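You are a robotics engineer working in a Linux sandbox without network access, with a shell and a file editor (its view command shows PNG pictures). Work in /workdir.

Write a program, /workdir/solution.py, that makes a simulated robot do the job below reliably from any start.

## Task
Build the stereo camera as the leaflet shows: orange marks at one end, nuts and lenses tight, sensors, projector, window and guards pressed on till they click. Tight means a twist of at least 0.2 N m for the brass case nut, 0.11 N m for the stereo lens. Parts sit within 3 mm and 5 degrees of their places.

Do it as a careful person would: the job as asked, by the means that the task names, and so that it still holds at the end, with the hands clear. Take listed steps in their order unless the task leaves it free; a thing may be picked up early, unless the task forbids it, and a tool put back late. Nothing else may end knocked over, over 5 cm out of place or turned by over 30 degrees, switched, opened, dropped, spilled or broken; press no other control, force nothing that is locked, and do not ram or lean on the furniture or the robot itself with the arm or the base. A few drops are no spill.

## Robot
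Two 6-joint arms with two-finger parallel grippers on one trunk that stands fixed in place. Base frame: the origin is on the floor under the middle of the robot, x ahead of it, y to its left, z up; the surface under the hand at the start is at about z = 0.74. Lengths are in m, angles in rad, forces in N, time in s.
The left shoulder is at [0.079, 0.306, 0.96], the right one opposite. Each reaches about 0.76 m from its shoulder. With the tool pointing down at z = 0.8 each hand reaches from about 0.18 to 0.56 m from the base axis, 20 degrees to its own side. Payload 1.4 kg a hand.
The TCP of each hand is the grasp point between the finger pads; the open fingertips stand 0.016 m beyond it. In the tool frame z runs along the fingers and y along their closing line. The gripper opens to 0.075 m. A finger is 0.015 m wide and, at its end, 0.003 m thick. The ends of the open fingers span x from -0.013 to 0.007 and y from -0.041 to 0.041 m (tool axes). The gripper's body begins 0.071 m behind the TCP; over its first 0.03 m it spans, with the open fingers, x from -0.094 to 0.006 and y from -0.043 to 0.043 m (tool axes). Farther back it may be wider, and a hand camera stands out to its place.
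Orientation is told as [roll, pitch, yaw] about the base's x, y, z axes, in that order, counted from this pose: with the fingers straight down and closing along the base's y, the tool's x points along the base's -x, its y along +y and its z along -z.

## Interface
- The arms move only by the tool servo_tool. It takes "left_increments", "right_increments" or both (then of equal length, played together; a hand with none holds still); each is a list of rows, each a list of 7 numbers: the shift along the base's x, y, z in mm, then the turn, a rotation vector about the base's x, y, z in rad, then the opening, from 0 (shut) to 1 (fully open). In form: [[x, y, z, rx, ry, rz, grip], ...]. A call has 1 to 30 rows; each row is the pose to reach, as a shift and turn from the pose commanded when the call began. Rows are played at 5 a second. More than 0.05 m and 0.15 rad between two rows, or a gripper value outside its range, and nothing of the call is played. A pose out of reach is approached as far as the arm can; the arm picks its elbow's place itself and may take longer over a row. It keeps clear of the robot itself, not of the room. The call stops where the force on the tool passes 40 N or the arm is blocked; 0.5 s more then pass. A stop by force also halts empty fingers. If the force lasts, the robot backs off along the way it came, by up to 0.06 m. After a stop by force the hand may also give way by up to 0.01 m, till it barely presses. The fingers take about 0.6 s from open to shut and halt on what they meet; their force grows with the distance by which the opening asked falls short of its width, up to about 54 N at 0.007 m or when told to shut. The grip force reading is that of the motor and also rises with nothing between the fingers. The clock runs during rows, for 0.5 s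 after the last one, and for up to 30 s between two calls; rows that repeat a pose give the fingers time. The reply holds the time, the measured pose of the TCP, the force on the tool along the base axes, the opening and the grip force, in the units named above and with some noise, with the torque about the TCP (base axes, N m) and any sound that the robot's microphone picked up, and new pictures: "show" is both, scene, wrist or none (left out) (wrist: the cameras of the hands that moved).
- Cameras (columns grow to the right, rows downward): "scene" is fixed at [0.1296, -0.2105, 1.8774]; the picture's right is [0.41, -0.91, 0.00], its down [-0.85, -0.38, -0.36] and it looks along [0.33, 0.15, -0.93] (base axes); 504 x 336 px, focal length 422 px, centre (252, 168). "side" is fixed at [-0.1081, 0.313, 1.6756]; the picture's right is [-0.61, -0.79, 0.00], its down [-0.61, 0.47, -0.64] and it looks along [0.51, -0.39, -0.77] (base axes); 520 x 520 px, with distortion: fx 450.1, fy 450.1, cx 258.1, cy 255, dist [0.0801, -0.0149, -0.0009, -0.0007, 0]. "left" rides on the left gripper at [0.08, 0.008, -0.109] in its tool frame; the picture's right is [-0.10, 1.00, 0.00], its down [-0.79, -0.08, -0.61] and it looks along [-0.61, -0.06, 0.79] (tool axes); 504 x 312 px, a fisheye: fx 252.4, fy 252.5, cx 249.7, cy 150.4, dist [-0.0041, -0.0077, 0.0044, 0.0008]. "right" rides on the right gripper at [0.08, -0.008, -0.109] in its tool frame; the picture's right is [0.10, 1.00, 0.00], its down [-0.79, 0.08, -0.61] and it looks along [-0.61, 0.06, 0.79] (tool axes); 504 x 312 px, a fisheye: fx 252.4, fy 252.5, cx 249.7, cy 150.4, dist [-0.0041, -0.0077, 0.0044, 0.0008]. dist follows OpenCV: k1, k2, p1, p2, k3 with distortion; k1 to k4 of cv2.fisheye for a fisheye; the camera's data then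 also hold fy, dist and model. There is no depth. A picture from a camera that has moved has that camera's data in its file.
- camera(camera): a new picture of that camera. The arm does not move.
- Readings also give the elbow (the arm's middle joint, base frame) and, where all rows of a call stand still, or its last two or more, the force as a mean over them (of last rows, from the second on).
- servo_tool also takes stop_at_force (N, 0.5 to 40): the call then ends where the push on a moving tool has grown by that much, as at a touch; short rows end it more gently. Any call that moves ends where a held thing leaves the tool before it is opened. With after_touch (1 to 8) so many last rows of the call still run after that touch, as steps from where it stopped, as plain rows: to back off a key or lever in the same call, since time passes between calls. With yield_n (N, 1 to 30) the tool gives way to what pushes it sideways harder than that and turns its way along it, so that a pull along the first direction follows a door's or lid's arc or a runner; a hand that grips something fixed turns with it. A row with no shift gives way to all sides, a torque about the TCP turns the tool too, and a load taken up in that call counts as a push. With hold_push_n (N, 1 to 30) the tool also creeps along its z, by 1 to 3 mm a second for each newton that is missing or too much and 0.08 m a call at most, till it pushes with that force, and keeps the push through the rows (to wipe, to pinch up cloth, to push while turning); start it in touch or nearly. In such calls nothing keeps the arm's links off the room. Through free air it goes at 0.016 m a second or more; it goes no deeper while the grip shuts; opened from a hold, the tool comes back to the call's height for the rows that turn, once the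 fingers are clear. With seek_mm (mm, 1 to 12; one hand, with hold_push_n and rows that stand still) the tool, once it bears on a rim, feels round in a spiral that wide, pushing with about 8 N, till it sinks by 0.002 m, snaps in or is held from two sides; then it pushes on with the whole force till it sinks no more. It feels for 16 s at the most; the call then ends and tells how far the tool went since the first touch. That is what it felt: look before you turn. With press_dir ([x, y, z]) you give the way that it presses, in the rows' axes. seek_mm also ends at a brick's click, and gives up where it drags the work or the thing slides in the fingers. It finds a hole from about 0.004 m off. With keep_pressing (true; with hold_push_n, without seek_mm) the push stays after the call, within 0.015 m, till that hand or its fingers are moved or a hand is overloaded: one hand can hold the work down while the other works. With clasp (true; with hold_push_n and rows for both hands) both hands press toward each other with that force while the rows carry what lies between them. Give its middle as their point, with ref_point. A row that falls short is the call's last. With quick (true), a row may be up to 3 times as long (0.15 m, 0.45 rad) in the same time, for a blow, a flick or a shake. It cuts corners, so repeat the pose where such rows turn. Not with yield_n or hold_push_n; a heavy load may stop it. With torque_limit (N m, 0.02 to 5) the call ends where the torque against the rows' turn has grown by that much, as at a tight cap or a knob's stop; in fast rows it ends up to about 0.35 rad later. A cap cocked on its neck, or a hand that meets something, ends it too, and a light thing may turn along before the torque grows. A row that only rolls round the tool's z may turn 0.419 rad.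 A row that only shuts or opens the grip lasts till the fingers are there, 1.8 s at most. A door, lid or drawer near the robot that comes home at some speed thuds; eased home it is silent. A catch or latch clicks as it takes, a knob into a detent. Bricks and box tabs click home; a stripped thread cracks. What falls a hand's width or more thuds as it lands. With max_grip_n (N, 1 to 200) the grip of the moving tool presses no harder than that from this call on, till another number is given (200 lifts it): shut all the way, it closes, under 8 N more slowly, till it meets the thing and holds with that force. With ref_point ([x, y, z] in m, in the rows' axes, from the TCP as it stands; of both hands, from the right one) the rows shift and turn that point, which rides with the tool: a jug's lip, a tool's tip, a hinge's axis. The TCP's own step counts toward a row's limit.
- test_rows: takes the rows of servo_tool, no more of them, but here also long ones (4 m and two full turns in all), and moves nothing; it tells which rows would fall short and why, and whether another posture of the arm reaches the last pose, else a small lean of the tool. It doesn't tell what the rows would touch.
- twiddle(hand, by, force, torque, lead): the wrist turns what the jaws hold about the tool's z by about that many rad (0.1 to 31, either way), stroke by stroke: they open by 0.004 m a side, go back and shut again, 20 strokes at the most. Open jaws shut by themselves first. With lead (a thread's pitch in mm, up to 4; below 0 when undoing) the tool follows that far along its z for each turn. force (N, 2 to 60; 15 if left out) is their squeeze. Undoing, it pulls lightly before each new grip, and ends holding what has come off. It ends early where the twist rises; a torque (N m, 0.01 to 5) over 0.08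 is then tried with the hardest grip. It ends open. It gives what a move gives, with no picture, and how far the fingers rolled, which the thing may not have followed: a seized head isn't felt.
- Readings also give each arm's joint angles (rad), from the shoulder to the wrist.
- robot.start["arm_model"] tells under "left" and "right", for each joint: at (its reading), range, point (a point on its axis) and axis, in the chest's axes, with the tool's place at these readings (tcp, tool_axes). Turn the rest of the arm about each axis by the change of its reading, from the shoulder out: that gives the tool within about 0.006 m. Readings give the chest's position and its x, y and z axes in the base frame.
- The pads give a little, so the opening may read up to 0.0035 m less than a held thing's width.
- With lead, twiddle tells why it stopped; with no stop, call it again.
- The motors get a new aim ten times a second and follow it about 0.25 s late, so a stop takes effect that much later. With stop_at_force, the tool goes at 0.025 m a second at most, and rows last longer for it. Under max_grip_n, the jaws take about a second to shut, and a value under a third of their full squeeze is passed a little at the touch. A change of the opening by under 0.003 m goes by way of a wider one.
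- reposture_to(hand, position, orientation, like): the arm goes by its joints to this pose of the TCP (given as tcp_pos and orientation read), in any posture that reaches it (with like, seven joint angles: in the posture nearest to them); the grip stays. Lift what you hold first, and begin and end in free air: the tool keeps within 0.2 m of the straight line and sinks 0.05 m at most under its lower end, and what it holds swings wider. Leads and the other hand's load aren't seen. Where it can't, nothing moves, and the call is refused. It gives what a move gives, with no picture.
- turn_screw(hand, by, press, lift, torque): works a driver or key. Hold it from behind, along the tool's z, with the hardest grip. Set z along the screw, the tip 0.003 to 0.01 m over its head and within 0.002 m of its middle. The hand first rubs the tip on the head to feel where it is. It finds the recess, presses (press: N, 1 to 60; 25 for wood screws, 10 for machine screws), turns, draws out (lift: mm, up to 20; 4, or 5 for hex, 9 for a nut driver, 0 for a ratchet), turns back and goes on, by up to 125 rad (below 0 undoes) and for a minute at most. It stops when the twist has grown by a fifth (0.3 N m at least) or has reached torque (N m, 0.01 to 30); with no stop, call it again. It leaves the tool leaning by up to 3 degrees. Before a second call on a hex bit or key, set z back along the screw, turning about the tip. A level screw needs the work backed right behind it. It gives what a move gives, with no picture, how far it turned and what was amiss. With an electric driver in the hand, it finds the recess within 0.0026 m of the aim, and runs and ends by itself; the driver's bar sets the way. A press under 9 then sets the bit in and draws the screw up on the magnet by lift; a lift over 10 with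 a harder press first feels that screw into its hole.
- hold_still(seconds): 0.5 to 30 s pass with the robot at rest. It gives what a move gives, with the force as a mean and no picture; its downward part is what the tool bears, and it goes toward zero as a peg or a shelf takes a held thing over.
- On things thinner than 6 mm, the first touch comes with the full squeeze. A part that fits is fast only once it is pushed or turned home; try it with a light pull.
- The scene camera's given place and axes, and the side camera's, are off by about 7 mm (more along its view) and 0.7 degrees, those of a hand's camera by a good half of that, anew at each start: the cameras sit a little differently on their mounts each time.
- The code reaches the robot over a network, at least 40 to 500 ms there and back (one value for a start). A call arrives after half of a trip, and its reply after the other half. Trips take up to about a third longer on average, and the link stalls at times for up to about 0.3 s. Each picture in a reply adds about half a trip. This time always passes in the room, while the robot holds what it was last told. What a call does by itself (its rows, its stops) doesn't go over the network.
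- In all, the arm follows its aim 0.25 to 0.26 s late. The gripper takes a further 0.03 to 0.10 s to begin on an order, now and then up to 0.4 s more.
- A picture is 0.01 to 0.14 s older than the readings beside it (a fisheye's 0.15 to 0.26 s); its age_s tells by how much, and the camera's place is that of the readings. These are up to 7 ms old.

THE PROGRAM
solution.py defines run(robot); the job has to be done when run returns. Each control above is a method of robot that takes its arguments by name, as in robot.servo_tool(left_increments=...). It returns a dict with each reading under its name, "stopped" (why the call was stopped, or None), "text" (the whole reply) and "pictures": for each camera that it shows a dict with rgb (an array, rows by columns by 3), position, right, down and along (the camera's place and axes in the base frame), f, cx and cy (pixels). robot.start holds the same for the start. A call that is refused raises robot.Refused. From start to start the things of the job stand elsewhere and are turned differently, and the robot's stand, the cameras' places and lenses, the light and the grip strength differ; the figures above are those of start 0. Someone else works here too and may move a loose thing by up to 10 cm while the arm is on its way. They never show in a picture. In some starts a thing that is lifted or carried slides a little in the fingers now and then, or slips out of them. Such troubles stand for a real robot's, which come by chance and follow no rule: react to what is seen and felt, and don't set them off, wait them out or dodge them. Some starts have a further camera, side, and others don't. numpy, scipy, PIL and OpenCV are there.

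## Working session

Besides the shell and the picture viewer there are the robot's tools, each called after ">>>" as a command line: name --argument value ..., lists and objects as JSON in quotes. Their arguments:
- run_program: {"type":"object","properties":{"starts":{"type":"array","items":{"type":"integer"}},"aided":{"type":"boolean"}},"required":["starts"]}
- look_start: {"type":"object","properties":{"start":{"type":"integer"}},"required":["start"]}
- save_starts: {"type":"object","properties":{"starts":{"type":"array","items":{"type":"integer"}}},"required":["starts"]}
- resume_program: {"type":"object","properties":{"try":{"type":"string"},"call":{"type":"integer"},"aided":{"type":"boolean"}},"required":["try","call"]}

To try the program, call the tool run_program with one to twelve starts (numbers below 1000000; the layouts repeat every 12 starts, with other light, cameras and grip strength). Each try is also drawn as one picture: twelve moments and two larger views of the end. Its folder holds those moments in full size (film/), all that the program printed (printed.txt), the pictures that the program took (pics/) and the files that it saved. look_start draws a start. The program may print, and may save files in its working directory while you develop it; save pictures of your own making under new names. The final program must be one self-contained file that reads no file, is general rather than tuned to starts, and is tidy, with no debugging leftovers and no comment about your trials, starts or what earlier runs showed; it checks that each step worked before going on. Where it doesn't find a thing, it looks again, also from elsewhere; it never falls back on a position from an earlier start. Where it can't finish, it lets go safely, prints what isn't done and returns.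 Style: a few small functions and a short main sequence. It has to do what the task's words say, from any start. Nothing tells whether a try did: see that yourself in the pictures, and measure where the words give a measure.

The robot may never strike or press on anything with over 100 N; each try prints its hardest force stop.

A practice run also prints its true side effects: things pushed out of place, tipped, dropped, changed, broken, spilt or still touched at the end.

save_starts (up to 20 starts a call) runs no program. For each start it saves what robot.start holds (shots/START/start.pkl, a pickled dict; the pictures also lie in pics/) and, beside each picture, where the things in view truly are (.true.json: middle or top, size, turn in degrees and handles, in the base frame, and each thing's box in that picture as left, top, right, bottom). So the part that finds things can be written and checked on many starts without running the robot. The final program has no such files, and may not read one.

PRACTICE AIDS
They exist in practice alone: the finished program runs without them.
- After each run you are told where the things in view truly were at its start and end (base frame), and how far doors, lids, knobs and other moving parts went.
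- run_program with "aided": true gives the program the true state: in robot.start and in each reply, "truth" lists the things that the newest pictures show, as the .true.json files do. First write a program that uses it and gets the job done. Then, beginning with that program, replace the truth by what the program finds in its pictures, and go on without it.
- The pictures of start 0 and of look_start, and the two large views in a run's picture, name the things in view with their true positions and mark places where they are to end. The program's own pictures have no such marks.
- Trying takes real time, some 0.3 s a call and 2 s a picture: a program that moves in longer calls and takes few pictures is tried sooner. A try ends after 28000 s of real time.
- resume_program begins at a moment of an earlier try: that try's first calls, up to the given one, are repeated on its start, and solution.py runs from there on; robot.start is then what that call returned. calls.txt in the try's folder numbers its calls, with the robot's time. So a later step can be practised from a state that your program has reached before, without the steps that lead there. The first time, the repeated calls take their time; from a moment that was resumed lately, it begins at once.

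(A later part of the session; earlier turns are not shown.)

>>> run_program --starts '[156,157,158,159,160,161,162,163,164,165,166,167]'

```text
start 156: the program ran to its end; ended at 1464 s after 599 calls; force stops 0; side effects: none; picture: runs/032_start156/film.png
truly, at the start (base frame, m): main circuit board middle [0.634, 0.242, 0.749], turned -1.0 degrees; white spacer middle [0.34, -0.154, 0.75], turned 134.0 degrees; white spacer middle [0.417, 0.153, 0.75], turned -113.0 degrees; camera shell middle [0.618, -0.437, 0.759], turned 75.0 degrees; image sensor middle [0.411, 0.037, 0.748], turned 41.0 degrees; image sensor middle [0.554, 0.083, 0.748], turned -38.0 degrees; pattern projector middle [0.341, 0.195, 0.75], turned 105.0 degrees; projector window middle [0.402, -0.128, 0.748], turned 25.0 degrees; brass case nut middle [0.341, 0.033, 0.747], turned 69.0 degrees; stereo lens middle [0.367, -0.316, 0.76], turned -112.0 degrees; lens guard middle [0.475, -0.303, 0.764], turned 128.0 degrees; brass case nut middle [0.463, 0.311, 0.747], turned -45.0 degrees; stereo lens middle [0.341, -0.409, 0.76], turned -41.0 degrees; lens guard middle [0.461, -0.445, 0.764], turned 92.0 degrees; camera back plate middle [0.475, -0.12, 0.773], turned -90.0 degrees
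truly, at the end (base frame, m): main circuit board middle [0.474, -0.12, 0.766], turned -90.0 degrees; white spacer middle [0.474, -0.236, 0.769], turned 123.0 degrees; white spacer middle [0.475, -0.004, 0.769], turned -128.0 degrees; camera shell middle [0.475, -0.12, 0.773], turned -90.0 degrees; image sensor middle [0.475, -0.058, 0.767], turned 88.0 degrees; image sensor middle [0.474, -0.182, 0.767], turned -92.0 degrees; pattern projector middle [0.474, -0.12, 0.768], turned 90.0 degrees; projector window middle [0.475, -0.12, 0.788], turned 24.0 degrees; brass case nut middle [0.475, -0.236, 0.791], turned 11.0 degrees; stereo lens middle [0.475, -0.058, 0.807], turned -72.0 degrees; lens guard middle [0.475, -0.058, 0.808], turned 146.0 degrees; brass case nut middle [0.475, -0.004, 0.791], turned -108.0 degrees; stereo lens middle [0.474, -0.182, 0.807], turned 1.0 degrees; lens guard middle [0.474, -0.182, 0.808], turned 137.0 degrees; camera back plate middle [0.475, -0.12, 0.773], turned -90.0 degrees

start 157: the program ran to its end; ended at 1637 s after 641 calls; force stops 0; side effects: none; picture: runs/032_start157/film.png
truly, at the start (base frame, m): main circuit board middle [0.639, 0.336, 0.749], turned -90.0 degrees; white spacer middle [0.412, 0.359, 0.75], turned -33.0 degrees; white spacer middle [0.566, 0.374, 0.75], turned 35.0 degrees; camera shell middle [0.665, -0.266, 0.759], turned 174.0 degrees; image sensor middle [0.403, 0.229, 0.748], turned -143.0 degrees; image sensor middle [0.409, 0.42, 0.748], turned -122.0 degrees; pattern projector middle [0.515, 0.467, 0.75], turned -67.0 degrees; projector window middle [0.377, -0.128, 0.748], turned -16.0 degrees; brass case nut middle [0.458, 0.337, 0.747], turned -83.0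 degrees; stereo lens middle [0.389, -0.204, 0.76], turned 120.0 degrees; lens guard middle [0.513, -0.18, 0.764], turned 81.0 degrees; brass case nut middle [0.342, 0.459, 0.747], turned -96.0 degrees; stereo lens middle [0.352, -0.378, 0.76], turned 114.0 degrees; lens guard middle [0.465, -0.35, 0.764], turned -87.0 degrees; camera back plate middle [0.525, 0.08, 0.773], turned -90.0 degrees
truly, at the end (base frame, m): main circuit board middle [0.524, 0.08, 0.766], turned -90.0 degrees; white spacer middle [0.524, -0.036, 0.769], turned -89.0 degrees; white spacer middle [0.525, 0.195, 0.769], turned 9.0 degrees; camera shell middle [0.524, 0.08, 0.773], turned -90.0 degrees; image sensor middle [0.524, 0.142, 0.767], turned -92.0 degrees; image sensor middle [0.524, 0.018, 0.767], turned 177.0 degrees; pattern projector middle [0.524, 0.08, 0.768], turned 178.0 degrees; projector window middle [0.524, 0.08, 0.788], turned 4.0 degrees; brass case nut middle [0.524, 0.196, 0.791], turned -112.0 degrees; stereo lens middle [0.524, 0.142, 0.807], turned 159.0 degrees; lens guard middle [0.524, 0.142, 0.808], turned 111.0 degrees; brass case nut middle [0.524, -0.036, 0.791], turned 167.0 degrees; stereo lens middle [0.524, 0.018, 0.807], turned 171.0 degrees; lens guard middle [0.524, 0.018, 0.808], turned -39.0 degrees

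start 158: the program ran to its end; ended at 1512 s after 612 calls; force stops 0; side effects: none; picture: runs/032_start158/film.png
truly, at the start (base frame, m): main circuit board middle [0.53, 0.014, 0.749], turned -88.0 degrees; white spacer middle [0.492, -0.148, 0.75], turned 49.0 degrees; white spacer middle [0.323, -0.032, 0.75], turned 9.0 degrees; camera shell middle [0.516, -0.408, 0.759], turned 63.0 degrees; image sensor middle [0.299, 0.037, 0.748], turned -78.0 degrees; image sensor middle [0.366, 0.131, 0.748], turned -13.0 degrees; pattern projector middle [0.37, 0.278, 0.75], turned 87.0 degrees; projector window middle [0.356, -0.359, 0.748], turned -89.0 degrees; brass case nut middle [0.217, 0.027, 0.747], turned 3.0 degrees; stereo lens middle [0.264, -0.452, 0.76], turned 134.0 degrees; lens guard middle [0.369, -0.433, 0.764], turned -58.0 degrees; brass case nut middle [0.219, 0.089, 0.747], turned 2.0 degrees; stereo lens middle [0.292, -0.548, 0.76], turned 68.0 degrees; lens guard middle [0.359, -0.539, 0.764], turned 82.0 degrees; camera back plate middle [0.425, -0.12, 0.773], turned -90.0 degrees
truly, at the end (base frame, m): main circuit board middle [0.425, -0.12, 0.766], turned -90.0 degrees; white spacer middle [0.425, -0.004, 0.769], turned 80.0 degrees; white spacer middle [0.425, -0.236, 0.769], turned -30.0 degrees; camera shell middle [0.425, -0.12, 0.773], turned -90.0 degrees; image sensor middle [0.425, -0.058, 0.767], turned 178.0 degrees; image sensor middle [0.425, -0.182, 0.767], turned -90.0 degrees; pattern projector middle [0.425, -0.12, 0.768], turned -1.0 degrees; projector window middle [0.425, -0.12, 0.788], turned -43.0 degrees; brass case nut middle [0.425, -0.236, 0.791], turned -104.0 degrees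; stereo lens middle [0.425, -0.058, 0.807], turned -129.0 degrees; lens guard middle [0.425, -0.058, 0.808], turned 9.0 degrees; brass case nut middle [0.425, -0.004, 0.791], turned 24.0 degrees; stereo lens middle [0.425, -0.182, 0.807], turned 123.0 degrees; lens guard middle [0.425, -0.182, 0.808], turned 142.0 degrees; camera back plate middle [0.425, -0.12, 0.773], turned -90.0 degrees

start 159: the program ran to its end; ended at 1724 s after 643 calls; force stops 0; side effects: none; picture: runs/032_start159/film.png
truly, at the start (base frame, m): main circuit board middle [0.574, 0.387, 0.749], turned 156.0 degrees; white spacer middle [0.532, 0.075, 0.75], turned 84.0 degrees; white spacer middle [0.416, -0.107, 0.75], turned 35.0 degrees; camera shell middle [0.647, -0.18, 0.759], turned 92.0 degrees; image sensor middle [0.393, 0.136, 0.748], turned 74.0 degrees; image sensor middle [0.306, 0.177, 0.748], turned 127.0 degrees; pattern projector middle [0.358, 0.288, 0.75], turned 127.0 degrees; projector window middle [0.29, -0.189, 0.748], turned -59.0 degrees; brass case nut middle [0.265, 0.233, 0.747], turned 116.0 degrees; stereo lens middle [0.413, -0.208, 0.76], turned -176.0 degrees; lens guard middle [0.473, -0.314, 0.764], turned -140.0 degrees; brass case nut middle [0.407, 0.343, 0.747], turned -173.0 degrees; stereo lens middle [0.401, -0.509, 0.76], turned -95.0 degrees; lens guard middle [0.31, -0.409, 0.764], turned 45.0 degrees; camera back plate middle [0.475, -0.02, 0.773], turned -90.0 degrees
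truly, at the end (base frame, m): main circuit board middle [0.475, -0.02, 0.766], turned -90.0 degrees; white spacer middle [0.475, 0.096, 0.769], turned 59.0 degrees; white spacer middle [0.476, -0.136, 0.769], turned 51.0 degrees; camera shell middle [0.475, -0.02, 0.773], turned -90.0 degrees; image sensor middle [0.475, 0.042, 0.767], turned 92.0 degrees; image sensor middle [0.475, -0.082, 0.767], turned 90.0 degrees; pattern projector middle [0.475, -0.02, 0.768], turned 89.0 degrees; projector window middle [0.475, -0.02, 0.788], turned -31.0 degrees; brass case nut middle [0.475, 0.096, 0.791], turned 124.0 degrees; stereo lens middle [0.475, 0.042, 0.807], turned -146.0 degrees; lens guard middle [0.475, 0.042, 0.808], turned -94.0 degrees; brass case nut middle [0.475, -0.136, 0.791], turned 80.0 degrees; stereo lens middle [0.476, -0.082, 0.807], turned -30.0 degrees; lens guard middle [0.476, -0.082, 0.808], turned 117.0 degrees

start 160: the program ran to its end; ended at 1521 s after 635 calls; force stops 0; side effects: none; picture: runs/032_start160/film.png
truly, at the start (base frame, m): main circuit board middle [0.695, 0.331, 0.749], turned 85.0 degrees; white spacer middle [0.368, 0.073, 0.75], turned -157.0 degrees; white spacer middle [0.536, 0.309, 0.75], turned 9.0 degrees; camera shell middle [0.462, -0.411, 0.759], turned -7.0 degrees; image sensor middle [0.447, 0.316, 0.748], turned 16.0 degrees; image sensor middle [0.485, 0.369, 0.748], turned -175.0 degrees; pattern projector middle [0.416, 0.45, 0.75], turned 175.0 degrees; projector window middle [0.379, -0.065, 0.748], turned 27.0 degrees; brass case nut middle [0.384, 0.279, 0.747], turned -17.0 degrees; stereo lens middle [0.351, -0.184, 0.76], turned 136.0 degrees; lens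 guard middle [0.547, -0.16, 0.764], turned -29.0 degrees; brass case nut middle [0.333, 0.297, 0.747], turned -94.0 degrees; stereo lens middle [0.328, -0.249, 0.76], turned -134.0 degrees; lens guard middle [0.454, -0.161, 0.764], turned 148.0 degrees; camera back plate middle [0.525, 0.03, 0.773], turned -90.0 degrees
truly, at the end (base frame, m): main circuit board middle [0.525, 0.03, 0.766], turned -90.0 degrees; white spacer middle [0.524, -0.086, 0.769], turned -180.0 degrees; white spacer middle [0.525, 0.146, 0.769], turned -23.0 degrees; camera shell middle [0.525, 0.03, 0.773], turned -90.0 degrees; image sensor middle [0.524, -0.032, 0.767], turned 1.0 degrees; image sensor middle [0.525, 0.092, 0.767], turned 180.0 degrees; pattern projector middle [0.525, 0.03, 0.768], turned 89.0 degrees; projector window middle [0.525, 0.03, 0.788], turned 48.0 degrees; brass case nut middle [0.524, -0.086, 0.791], turned -76.0 degrees; stereo lens middle [0.525, 0.092, 0.807], turned -180.0 degrees; lens guard middle [0.524, -0.032, 0.808], turned -15.0 degrees; brass case nut middle [0.525, 0.146, 0.791], turned -141.0 degrees; stereo lens middle [0.524, -0.032, 0.807], turned -133.0 degrees; lens guard middle [0.525, 0.092, 0.808], turned 178.0 degrees

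start 161: the program ran to its end; ended at 1623 s after 655 calls; force stops 0; side effects: none; picture: runs/032_start161/film.png
truly, at the start (base frame, m): main circuit board middle [0.652, 0.218, 0.749], turned 97.0 degrees; white spacer middle [0.461, -0.006, 0.75], turned 87.0 degrees; white spacer middle [0.452, -0.047, 0.75], turned -50.0 degrees; camera shell middle [0.631, -0.223, 0.759], turned 105.0 degrees; image sensor middle [0.418, 0.327, 0.748], turned 128.0 degrees; image sensor middle [0.379, 0.217, 0.748], turned 165.0 degrees; pattern projector middle [0.548, 0.415, 0.75], turned -28.0 degrees; projector window middle [0.37, -0.152, 0.748], turned -153.0 degrees; brass case nut middle [0.456, 0.224, 0.747], turned -141.0 degrees; stereo lens middle [0.401, -0.229, 0.76], turned -113.0 degrees; lens guard middle [0.468, -0.229, 0.764], turned -98.0 degrees; brass case nut middle [0.406, 0.374, 0.747], turned -180.0 degrees; stereo lens middle [0.359, -0.284, 0.76], turned -62.0 degrees; lens guard middle [0.457, -0.315, 0.764], turned -106.0 degrees; camera back plate middle [0.525, 0.03, 0.773], turned -90.0 degrees
truly, at the end (base frame, m): main circuit board middle [0.525, 0.029, 0.766], turned -90.0 degrees; camera shell middle [0.525, 0.029, 0.773], turned -90.0 degrees; image sensor middle [0.525, -0.033, 0.767], turned 90.0 degrees; image sensor middle [0.525, 0.091, 0.767], turned -180.0 degrees; pattern projector middle [0.525, 0.029, 0.768], turned -86.0 degrees; projector window middle [0.525, 0.029, 0.788], turned -130.0 degrees; brass case nut middle [0.525, 0.146, 0.791], turned -176.0 degrees; stereo lens middle [0.525, 0.091, 0.807], turned -102.0 degrees; lens guard middle [0.525, 0.091, 0.808], turned -76.0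 degrees; brass case nut middle [0.525, -0.086, 0.791], turned 98.0 degrees; stereo lens middle [0.525, -0.033, 0.807], turned -28.0 degrees; lens guard middle [0.525, -0.033, 0.808], turned -71.0 degrees

start 162: the program ran to its end; ended at 1398 s after 599 calls; force stops 0; side effects: none; picture: runs/032_start162/film.png
truly, at the start (base frame, m): main circuit board middle [0.609, 0.273, 0.749], turned -91.0 degrees; white spacer middle [0.433, 0.07, 0.75], turned -177.0 degrees; white spacer middle [0.461, 0.233, 0.75], turned 150.0 degrees; camera shell middle [0.57, -0.307, 0.759], turned 89.0 degrees; image sensor middle [0.457, 0.184, 0.748], turned -108.0 degrees; image sensor middle [0.476, 0.388, 0.748], turned -155.0 degrees; pattern projector middle [0.51, 0.457, 0.75], turned 84.0 degrees; projector window middle [0.373, -0.139, 0.748], turned -110.0 degrees; brass case nut middle [0.468, 0.121, 0.747], turned 92.0 degrees; stereo lens middle [0.394, -0.383, 0.76], turned 174.0 degrees; lens guard middle [0.423, -0.288, 0.764], turned -117.0 degrees; brass case nut middle [0.326, 0.282, 0.747], turned -26.0 degrees; stereo lens middle [0.339, -0.366, 0.76], turned 137.0 degrees; lens guard middle [0.467, -0.39, 0.764], turned -82.0 degrees; camera back plate middle [0.525, -0.02, 0.773], turned -90.0 degrees
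truly, at the end (base frame, m): main circuit board middle [0.525, -0.019, 0.766], turned -90.0 degrees; white spacer middle [0.525, 0.097, 0.769], turned -168.0 degrees; white spacer middle [0.525, -0.136, 0.769], turned 112.0 degrees; camera shell middle [0.525, -0.02, 0.773], turned -90.0 degrees; image sensor middle [0.525, 0.043, 0.767], turned -90.0 degrees; image sensor middle [0.524, -0.081, 0.767], turned 179.0 degrees; pattern projector middle [0.525, -0.019, 0.768], turned 1.0 degrees; projector window middle [0.525, -0.02, 0.788], turned -111.0 degrees; brass case nut middle [0.525, 0.096, 0.791], turned 55.0 degrees; stereo lens middle [0.525, 0.042, 0.807], turned -127.0 degrees; lens guard middle [0.525, -0.082, 0.808], turned -93.0 degrees; brass case nut middle [0.524, -0.136, 0.791], turned -79.0 degrees; stereo lens middle [0.525, -0.082, 0.807], turned -175.0 degrees; lens guard middle [0.525, 0.042, 0.808], turned -33.0 degrees

start 163: the program ran to its end; ended at 1893 s after 764 calls; force stops 0; side effects: none; picture: runs/032_start163/film.png
truly, at the start (base frame, m): main circuit board middle [0.691, 0.04, 0.749], turned -104.0 degrees; white spacer middle [0.385, 0.367, 0.75], turned -57.0 degrees; white spacer middle [0.425, 0.143, 0.75], turned 144.0 degrees; camera shell middle [0.712, -0.324, 0.759], turned -82.0 degrees; image sensor middle [0.544, 0.205, 0.748], turned -127.0 degrees; image sensor middle [0.554, 0.34, 0.748], turned -131.0 degrees; pattern projector middle [0.504, 0.286, 0.75], turned 74.0 degrees; projector window middle [0.379, -0.06, 0.748], turned -11.0 degrees; brass case nut middle [0.413, 0.308, 0.747], turned -98.0 degrees; stereo lens middle [0.491, -0.204, 0.76], turned -171.0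 degrees; lens guard middle [0.593, -0.261, 0.764], turned 129.0 degrees; brass case nut middle [0.535, 0.482, 0.747], turned 10.0 degrees; stereo lens middle [0.418, -0.227, 0.76], turned -24.0 degrees; lens guard middle [0.473, -0.321, 0.764], turned -97.0 degrees; camera back plate middle [0.575, 0.03, 0.773], turned -90.0 degrees
truly, at the end (base frame, m): main circuit board middle [0.575, 0.03, 0.766], turned -90.0 degrees; white spacer middle [0.575, -0.086, 0.769], turned -112.0 degrees; white spacer middle [0.574, 0.147, 0.769], turned 136.0 degrees; camera shell middle [0.575, 0.029, 0.773], turned -90.0 degrees; image sensor middle [0.575, -0.032, 0.767], turned -87.0 degrees; image sensor middle [0.574, 0.092, 0.767], turned 177.0 degrees; pattern projector middle [0.575, 0.03, 0.768], turned -2.0 degrees; projector window middle [0.575, 0.029, 0.788], turned 3.0 degrees; brass case nut middle [0.574, 0.146, 0.791], turned 175.0 degrees; stereo lens middle [0.575, -0.033, 0.807], turned -155.0 degrees; lens guard middle [0.575, -0.033, 0.808], turned 158.0 degrees; brass case nut middle [0.574, -0.086, 0.791], turned -69.0 degrees; stereo lens middle [0.575, 0.091, 0.807], turned -1.0 degrees; lens guard middle [0.575, 0.091, 0.808], turned -50.0 degrees

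start 164: the program ran to its end; ended at 1571 s after 632 calls; force stops 0; side effects: none; picture: runs/032_start164/film.png
truly, at the start (base frame, m): main circuit board middle [0.575, 0.051, 0.749], turned 83.0 degrees; white spacer middle [0.638, -0.064, 0.75], turned 101.0 degrees; white spacer middle [0.356, -0.027, 0.75], turned 99.0 degrees; camera shell middle [0.53, -0.454, 0.759], turned 180.0 degrees; image sensor middle [0.466, 0.099, 0.748], turned 138.0 degrees; image sensor middle [0.353, 0.122, 0.748], turned 55.0 degrees; pattern projector middle [0.554, 0.348, 0.75], turned -131.0 degrees; projector window middle [0.382, -0.194, 0.748], turned -17.0 degrees; brass case nut middle [0.413, 0.093, 0.747], turned 78.0 degrees; stereo lens middle [0.357, -0.372, 0.76], turned -158.0 degrees; lens guard middle [0.618, -0.382, 0.764], turned 6.0 degrees; brass case nut middle [0.376, 0.306, 0.747], turned -87.0 degrees; stereo lens middle [0.327, -0.498, 0.76], turned 43.0 degrees; lens guard middle [0.48, -0.529, 0.764], turned -124.0 degrees; camera back plate middle [0.475, -0.12, 0.773], turned -90.0 degrees
truly, at the end (base frame, m): main circuit board middle [0.474, -0.12, 0.766], turned -90.0 degrees; white spacer middle [0.474, -0.236, 0.769], turned 61.0 degrees; white spacer middle [0.475, -0.004, 0.769], turned 101.0 degrees; camera shell middle [0.474, -0.121, 0.773], turned -90.0 degrees; image sensor middle [0.474, -0.182, 0.767], turned 89.0 degrees; pattern projector middle [0.474, -0.12, 0.768], turned 179.0 degrees; projector window middle [0.474, -0.121, 0.788], turned -9.0 degrees; brass case nut middle [0.475, -0.004, 0.791], turned 46.0 degrees; stereo lens middle [0.475, -0.059, 0.807], turned -111.0 degrees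; lens guard middle [0.474, -0.183, 0.808], turned 26.0 degrees; brass case nut middle [0.474, -0.236, 0.791], turned 172.0 degrees; stereo lens middle [0.474, -0.183, 0.807], turned 91.0 degrees; lens guard middle [0.475, -0.059, 0.808], turned -63.0 degrees; camera back plate middle [0.475, -0.12, 0.773], turned -90.0 degrees

start 165: the program ran to its end; ended at 1709 s after 729 calls; force stops 0; side effects: none; picture: runs/032_start165/film.png
truly, at the start (base frame, m): main circuit board middle [0.529, 0.176, 0.749], turned -92.0 degrees; white spacer middle [0.551, -0.16, 0.75], turned 139.0 degrees; white spacer middle [0.718, 0.231, 0.75], turned 1.0 degrees; camera shell middle [0.596, -0.375, 0.759], turned -104.0 degrees; image sensor middle [0.32, -0.021, 0.748], turned -87.0 degrees; image sensor middle [0.389, 0.2, 0.748], turned 63.0 degrees; pattern projector middle [0.35, 0.296, 0.75], turned 40.0 degrees; projector window middle [0.364, -0.283, 0.748], turned -118.0 degrees; brass case nut middle [0.301, 0.223, 0.747], turned 110.0 degrees; stereo lens middle [0.409, -0.335, 0.76], turned -11.0 degrees; lens guard middle [0.472, -0.297, 0.764], turned 127.0 degrees; brass case nut middle [0.34, 0.138, 0.747], turned -137.0 degrees; stereo lens middle [0.288, -0.543, 0.76], turned 29.0 degrees; lens guard middle [0.358, -0.472, 0.764], turned -84.0 degrees; camera back plate middle [0.475, -0.12, 0.773], turned -90.0 degrees
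truly, at the end (base frame, m): main circuit board middle [0.475, -0.12, 0.766], turned -90.0 degrees; white spacer middle [0.475, -0.004, 0.769], turned 146.0 degrees; white spacer middle [0.475, -0.236, 0.769], turned -57.0 degrees; camera shell middle [0.475, -0.12, 0.773], turned -90.0 degrees; image sensor middle [0.475, -0.058, 0.767], turned 177.0 degrees; image sensor middle [0.475, -0.182, 0.767], turned -2.0 degrees; pattern projector middle [0.475, -0.12, 0.768], turned 1.0 degrees; projector window middle [0.475, -0.12, 0.788], turned -105.0 degrees; brass case nut middle [0.475, -0.236, 0.791], turned 38.0 degrees; stereo lens middle [0.475, -0.058, 0.807], turned 31.0 degrees; lens guard middle [0.475, -0.182, 0.808], turned -161.0 degrees; brass case nut middle [0.475, -0.004, 0.791], turned -173.0 degrees; stereo lens middle [0.475, -0.182, 0.807], turned 81.0 degrees; lens guard middle [0.475, -0.058, 0.808], turned -16.0 degrees; camera back plate middle [0.475, -0.12, 0.773], turned -90.0 degrees

start 166: the program ran to its end; ended at 1521 s after 619 calls; force stops 0; side effects: none; picture: runs/032_start166/film.png
truly, at the start (base frame, m): main circuit board middle [0.642, 0.101, 0.749], turned 87.0 degrees; white spacer middle [0.35, -0.154, 0.75], turned -154.0 degrees; white spacer middle [0.365, 0.101, 0.75], turned -142.0 degrees; camera shell middle [0.582, -0.367, 0.759], turned -97.0 degrees; image sensor middle [0.457, 0.141, 0.748], turned 155.0 degrees; image sensor middle [0.415, 0.305, 0.748], turned -74.0 degrees; pattern projector middle [0.551, 0.436, 0.75], turned 101.0 degrees; projector window middle [0.361, -0.354, 0.748], turned -80.0 degrees; brass case nut middle [0.273, 0.159, 0.747], turned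 -142.0 degrees; stereo lens middle [0.336, -0.28, 0.76], turned -7.0 degrees; lens guard middle [0.437, -0.257, 0.764], turned -135.0 degrees; brass case nut middle [0.348, 0.39, 0.747], turned -30.0 degrees; stereo lens middle [0.271, -0.456, 0.76], turned 121.0 degrees; lens guard middle [0.392, -0.44, 0.764], turned 73.0 degrees; camera back plate middle [0.475, -0.07, 0.773], turned -90.0 degrees
truly, at the end (base frame, m): main circuit board middle [0.474, -0.07, 0.766], turned -90.0 degrees; white spacer middle [0.474, 0.046, 0.769], turned -141.0 degrees; camera shell middle [0.474, -0.07, 0.773], turned -90.0 degrees; image sensor middle [0.474, -0.008, 0.767], turned -180.0 degrees; image sensor middle [0.474, -0.132, 0.767], turned -179.0 degrees; pattern projector middle [0.474, -0.07, 0.768], turned 1.0 degrees; projector window middle [0.474, -0.07, 0.788], turned -44.0 degrees; brass case nut middle [0.474, -0.186, 0.791], turned 159.0 degrees; stereo lens middle [0.474, -0.132, 0.807], turned 14.0 degrees; lens guard middle [0.474, -0.132, 0.808], turned -127.0 degrees; brass case nut middle [0.475, 0.046, 0.791], turned -120.0 degrees; stereo lens middle [0.474, -0.008, 0.807], turned -125.0 degrees; lens guard middle [0.474, -0.008, 0.808], turned 124.0 degrees; camera back plate middle [0.475, -0.07, 0.773], turned -90.0 degrees

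start 167: the program ran to its end; ended at 1782 s after 690 calls; force stops 0; side effects: none; picture: runs/032_start167/film.png
truly, at the start (base frame, m): main circuit board middle [0.702, 0.372, 0.749], turned -148.0 degrees; white spacer middle [0.595, 0.042, 0.75], turned -149.0 degrees; white spacer middle [0.47, 0.086, 0.75], turned 19.0 degrees; camera shell middle [0.696, -0.298, 0.759], turned 93.0 degrees; image sensor middle [0.43, 0.114, 0.748], turned -83.0 degrees; image sensor middle [0.538, 0.28, 0.748], turned 52.0 degrees; pattern projector middle [0.466, 0.363, 0.75], turned 19.0 degrees; projector window middle [0.452, -0.225, 0.748], turned -65.0 degrees; brass case nut middle [0.364, 0.195, 0.747], turned 55.0 degrees; stereo lens middle [0.384, -0.288, 0.76], turned -70.0 degrees; lens guard middle [0.59, -0.144, 0.764], turned 7.0 degrees; brass case nut middle [0.357, 0.398, 0.747], turned 44.0 degrees; stereo lens middle [0.452, -0.284, 0.76], turned 30.0 degrees; lens guard middle [0.535, -0.35, 0.764], turned 41.0 degrees; camera back plate middle [0.525, 0.03, 0.773], turned -90.0 degrees
truly, at the end (base frame, m): main circuit board middle [0.524, 0.029, 0.766], turned -90.0 degrees; white spacer middle [0.525, -0.087, 0.769], turned 169.0 degrees; white spacer middle [0.524, 0.145, 0.769], turned 4.0 degrees; camera shell middle [0.524, 0.03, 0.773], turned -90.0 degrees; image sensor middle [0.524, -0.033, 0.767], turned -87.0 degrees; image sensor middle [0.524, 0.091, 0.767], turned 88.0 degrees; pattern projector middle [0.524, 0.029, 0.768], turned 3.0 degrees; projector window middle [0.524, 0.03, 0.788], turned -40.0 degrees; brass case nut middle [0.524, 0.145, 0.791], turned 29.0 degrees; stereo lens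 middle [0.524, -0.032, 0.807], turned -40.0 degrees; lens guard middle [0.524, 0.092, 0.808], turned 31.0 degrees; brass case nut middle [0.524, -0.087, 0.791], turned -45.0 degrees; stereo lens middle [0.524, 0.092, 0.807], turned 74.0 degrees; lens guard middle [0.524, -0.032, 0.808], turned 86.0 degrees
```

```bash
cd /workdir; for d in runs/032_*; do echo "== $d: $(wc -c < $d/printed.txt) bytes"; head -c 600 $d/printed.txt; done; ls runs/032_start161 runs/032_start161/film; ls runs/032_start161/pics | tail -8
```

```text
== runs/032_start156: 0 bytes
== runs/032_start157: 0 bytes
== runs/032_start158: 0 bytes
== runs/032_start159: 0 bytes
== runs/032_start160: 0 bytes
== runs/032_start161: 0 bytes
== runs/032_start162: 0 bytes
== runs/032_start163: 0 bytes
== runs/032_start164: 0 bytes
== runs/032_start165: 0 bytes
== runs/032_start166: 0 bytes
== runs/032_start167: 0 bytes
runs/032_start161:
calls.txt
film
film.png
pics
printed.txt
solution.py

runs/032_start161/film:
00_0s.png
01_60s.png
02_102s.png
03_176s.png
04_273s.png
05_379s.png
06_584s.png
07_767s.png
08_955s.png
09_1177s.png
10_1379s.png
11_1623s.png
709_right.json
709_right.png
711_right.json
711_right.png
712_right.json
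712_right.png
717_right.json
717_right.png
```

View /workdir/runs/032_start161/film.png

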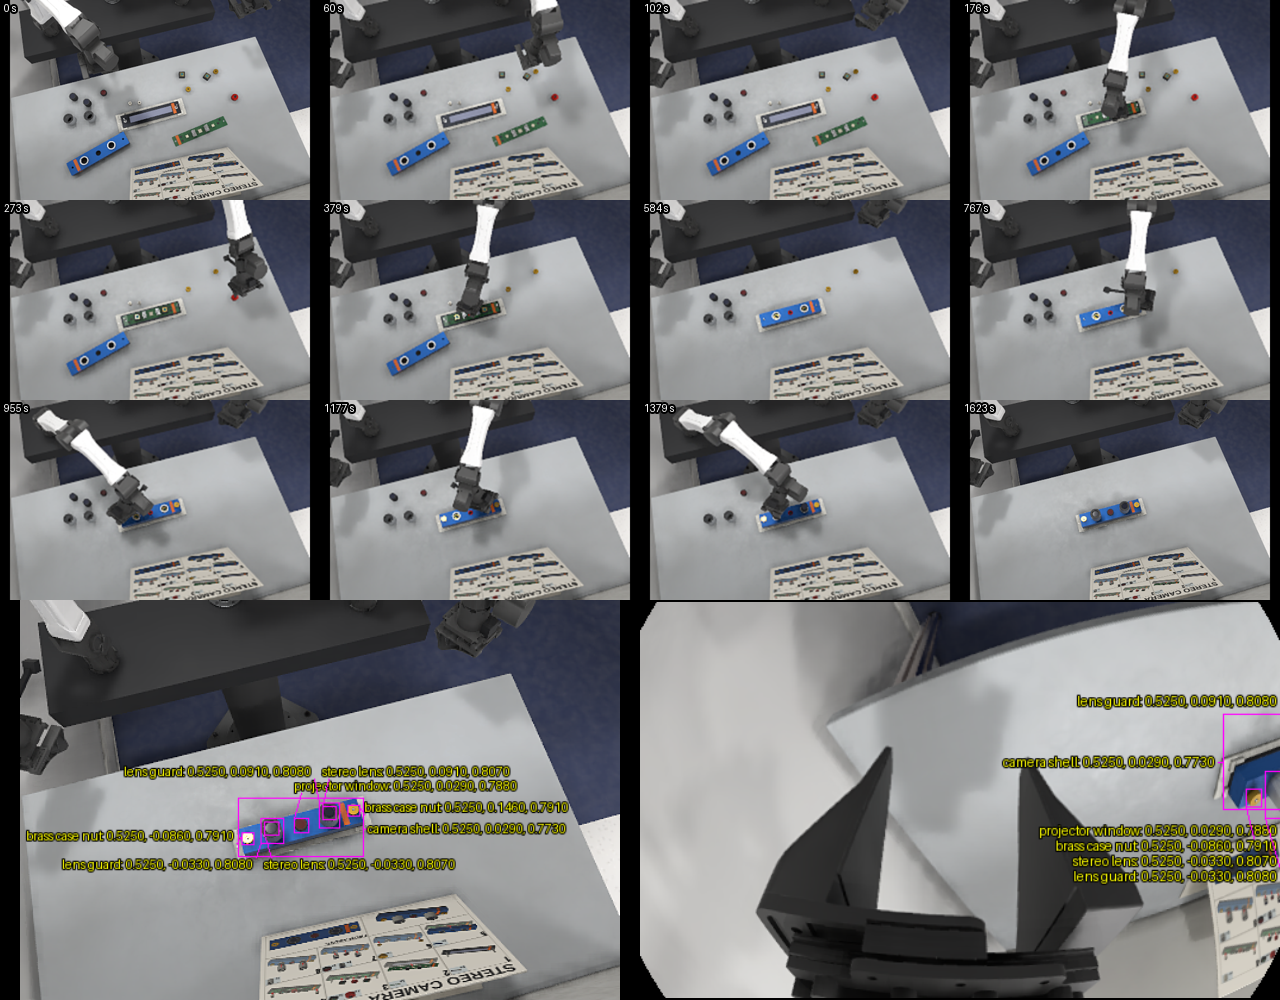

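```bash
cd /workdir; cat dev/show.py; for s in 161 164 166; do echo == $s; ls runs/032_start$s/pics/*.png | sed 's#.*/##' | tr '\n' ' ' | cut -c1-2500; echo; ls runs/032_start$s/film | tr '\n' ' '; echo; done; sed -n 1,5p runs/032_start161/calls.txt
```

```text
import sys; sys.path.insert(0,'/workdir/dev')
from core import *
def show(run, idx, s=2):
    L=load(run); ims=[]
    for i in idx:
        n,k,o,notes=L[i]; h=notes.get('hand') or next(iter(o['pictures']))
        im=cv2.resize(o['pictures'][h]['rgb'][...,::-1].copy(),None,fx=s,fy=s,interpolation=cv2.INTER_CUBIC)
        for m in notes.get('matches',[]):
            for u,g in zip(m['pixels'],m['agrees']): cv2.circle(im,tuple(((u+.5)*s*16-8).round().astype(int)),12,((0,255,0) if m['ok'] else (255,255,0)) if g else (0,0,255),-1,cv2.LINE_AA,4)
        cv2.putText(im,f'{run[-2:]} #{i}',(5,20),0,.6,(0,255,255),2); ims.append(im)
    return ims
if __name__=='__main__':
    ims=[]
    for a in sys.argv[1:]:
        r,ii=a.split(':'); ims+=show(r,[int(i) for i in ii.split(',')])
    while len(ims)%2 and len(ims)>1: ims.append(np.zeros_like(ims[0]))
    cv2.imwrite('/workdir/view/a.png',np.vstack([np.hstack(ims[i:i+2]) for i in range(0,len(ims),2)]))
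== 161
000_left.png 000_right.png 000_scene.png 000_side.png 004_left.png 005_left.png 007_left.png 008_left.png 011_right.png 013_right.png 014_right.png 017_left.png 019_left.png 021_left.png 023_left.png 027_right.png 028_right.png 030_right.png 032_right.png 036_left.png 037_left.png 041_left.png 044_left.png 047_left.png 048_left.png 053_left.png 056_left.png 057_left.png 063_left.png 065_left.png 066_left.png 069_left.png 071_left.png 073_left.png 077_left.png 078_left.png 079_left.png 081_left.png 082_left.png 087_left.png 090_left.png 091_left.png 094_left.png 096_left.png 097_left.png 102_left.png 103_left.png 104_left.png 109_left.png 111_left.png 112_left.png 115_left.png 120_left.png 121_left.png 122_left.png 124_left.png 128_left.png 129_left.png 131_left.png 135_left.png 137_left.png 138_left.png 141_left.png 143_left.png 144_left.png 145_left.png 146_left.png 147_left.png 149_left.png 150_left.png 151_left.png 152_left.png 153_left.png 154_left.png 155_left.png 156_left.png 159_left.png 163_left.png 164_left.png 165_left.png 166_left.png 167_left.png 169_left.png 170_left.png 171_left.png 172_left.png 173_left.png 174_left.png 175_left.png 176_left.png 178_left.png 181_left.png 182_left.png 183_left.png 184_left.png 185_left.png 186_left.png 187_left.png 188_left.png 189_left.png 191_left.png 192_left.png 193_left.png 194_left.png 198_left.png 199_left.png 201_left.png 205_left.png 207_left.png 208_left.png 210_left.png 212_left.png 215_left.png 218_left.png 220_right.png 221_right.png 227_right.png 229_right.png 230_right.png 232_right.png 237_right.png 238_right.png 239_right.png 241_right.png 243_right.png 246_right.png 247_right.png 248_right.png 252_right.png 255_right.png 256_right.png 257_right.png 261_right.png 262_right.png 264_right.png 268_right.png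 270_right.png 272_right.png 273_right.png 277_right.png 282_right.png 284_right.png 287_right.png 288_right.png 291_left.png 292_left.png 295_left.png 297_left.png 298_left.png 300_left.png 302_left.png 303_left.png 306_left.png 308_left.png 309_left.png 312_left.png 316_left.png 321_left.png 325_left.png 329_left.png 334_left.png 338_left.png 342_left.png 347_left.png 351_left.png 355_left.png 359_left.png 364_left.png 368_left.png 374_left.png 376_left.png 379_left.png 385_left.png 386_left.png 390_left.png 392_left.png 394_left.png 396_left.png 399_left.png 401_left.png 404_left.png 407_right.png 408_right.png 411_right.png 416_right.png 421_right.png 425_right.png 429_right.png 433_right.

00_0s.png 01_60s.png 02_102s.png 03_176s.png 04_273s.png 05_379s.png 06_584s.png 07_767s.png 08_955s.png 09_1177s.png 10_1379s.png 11_1623s.png 
== 164
000_left.png 000_right.png 000_scene.png 000_side.png 004_left.png 005_left.png 007_left.png 008_left.png 012_right.png 013_right.png 015_right.png 018_left.png 019_left.png 021_left.png 023_left.png 027_right.png 028_right.png 030_right.png 032_right.png 036_left.png 037_left.png 039_left.png 040_left.png 043_right.png 046_left.png 048_left.png 052_left.png 055_left.png 058_left.png 059_left.png 064_left.png 067_right.png 068_right.png 073_right.png 075_right.png 076_right.png 079_right.png 080_right.png 082_right.png 086_right.png 087_right.png 088_right.png 089_right.png 095_right.png 097_right.png 098_right.png 101_right.png 103_right.png 104_right.png 105_right.png 106_right.png 111_right.png 112_right.png 113_right.png 120_right.png 122_right.png 123_right.png 126_right.png 128_right.png 129_right.png 130_right.png 131_right.png 136_right.png 138_left.png 139_left.png 144_left.png 146_left.png 147_left.png 149_left.png 152_left.png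 153_left.png 154_left.png 155_left.png 156_left.png 157_left.png 158_left.png 159_left.png 161_left.png 162_left.png 163_left.png 164_left.png 165_left.png 167_left.png 169_left.png 170_left.png 172_left.png 173_left.png 174_left.png 175_left.png 176_left.png 177_left.png 181_left.png 183_left.png 184_left.png 188_left.png 190_left.png 191_left.png 194_left.png 196_left.png 197_left.png 199_left.png 202_left.png 204_right.png 206_right.png 211_right.png 213_right.png 214_right.png 216_right.png 222_right.png 223_right.png 225_right.png 228_right.png 229_right.png 230_right.png 235_right.png 237_right.png 239_right.png 240_right.png 243_right.png 244_right.png 247_right.png 250_right.png 251_right.png 253_left.png 254_left.png 259_left.png 261_left.png 262_left.png 264_left.png 267_left.png 268_left.png 271_left.png 275_right.png 276_right.png 279_right.png 283_right.png 288_right.png 292_right.png 296_right.png 301_right.png 305_right.png 309_right.png 314_right.png 318_right.png 322_right.png 327_right.png 331_right.png 335_right.png 340_right.png 346_right.png 347_right.png 350_right.png 358_left.png 359_left.png 363_left.png 365_left.png 366_left.png 367_left.png 371_left.png 373_right.png 375_right.png 379_right.png 381_right.png 382_right.png 384_right.png 388_right.png 390_right.png 393_right.png 394_right.png 395_right.png 400_right.png 404_right.png 408_right.png 412_right.png 417_right.png 421_right.png 425_right.png 429_right.png 434_right.png 438_right.png 442_right.png 446_right.png 451_right.png 455_right.png 

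00_0s.png 01_58s.png 02_98s.png 03_168s.png 04_243s.png 05_377s.png 06_523s.png 07_780s.png 08_912s.png 09_1125s.png 10_1317s.png 11_1571s.png 
== 166
000_left.png 000_right.png 000_scene.png 000_side.png 004_left.png 005_left.png 007_left.png 008_left.png 012_right.png 013_right.png 015_right.png 018_left.png 019_left.png 021_left.png 023_left.png 027_right.png 028_right.png 030_right.png 032_right.png 036_left.png 037_left.png 039_left.png 045_left.png 047_left.png 050_left.png 051_left.png 056_left.png 059_left.png 060_left.png 065_left.png 068_left.png 071_left.png 073_left.png 075_left.png 078_left.png 081_left.png 082_left.png 083_left.png 085_left.png 089_left.png 091_left.png 093_left.png 095_left.png 096_left.png 097_left.png 102_left.png 103_left.png 104_left.png 109_left.png 112_left.png 115_left.png 117_left.png 120_left.png 121_left.png 122_left.png 127_left.png 128_left.png 129_left.png 135_left.png 137_left.png 138_left.png 141_left.png 144_left.png 145_left.png 149_left.png 152_left.png 153_left.png 156_left.png 159_left.png 160_left.png 162_left.png 167_left.png 170_left.png 173_left.png 175_right.png 176_right.png 180_right.png 182_right.png 183_right.png 185_right.png 187_right.png 188_right.png 191_right.png 194_right.png 195_right.png 196_right.png 202_right.png 204_right.png 205_right.png 206_right.png 211_right.png 212_right.png 213_right.png 217_right.png 220_right.png 222_right.png 223_right.png 226_right.png 229_right.png 231_right.png 235_right.png 236_right.png 238_left.png 239_left.png 243_left.png 245_left.png 247_left.png 249_left.png 252_left.png 254_left.png 257_left.png 258_left.png 260_left.png 264_left.png 268_left.png 272_left.png 277_left.png 281_left.png 286_left.png 290_left.png 294_left.png 299_left.png 303_left.png 307_left.png 312_left.png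 316_left.png 320_left.png 327_left.png 328_left.png 332_left.png 339_right.png 340_right.png 345_right.png 347_right.png 348_right.png 350_right.png 353_right.png 355_right.png 358_right.png 359_right.png 360_right.png 363_right.png 368_right.png 373_right.png 378_right.png 384_right.png 389_right.png 394_right.png 399_right.png 405_right.png 410_right.png 415_right.png 421_right.png 426_right.png 431_right.png 438_right.png 440_right.png 444_right.png 451_right.png 452_right.png 456_right.png 458_right.png 460_right.png 462_right.png 470_right.png 471_right.png 474_right.png 475_right.png 476_right.png 479_right.png 483_right.png 487_right.png 493_right.png 498_right.png 503_right.png 508_right.png 514_right.png 521_right.png 522_right.png 525_right.png 531_right.png 532_right.png 535_right.png 537_right.png 538_right.png 540

00_0s.png 01_44s.png 02_99s.png 03_158s.png 04_233s.png 05_372s.png 06_514s.png 07_794s.png 08_935s.png 09_1094s.png 10_1353s.png 11_1521s.png 
1 4.2 s servo_tool
2 7.6 s servo_tool
3 11.7 s servo_tool
4 16.4 s servo_tool
5 20.3 s servo_tool
```

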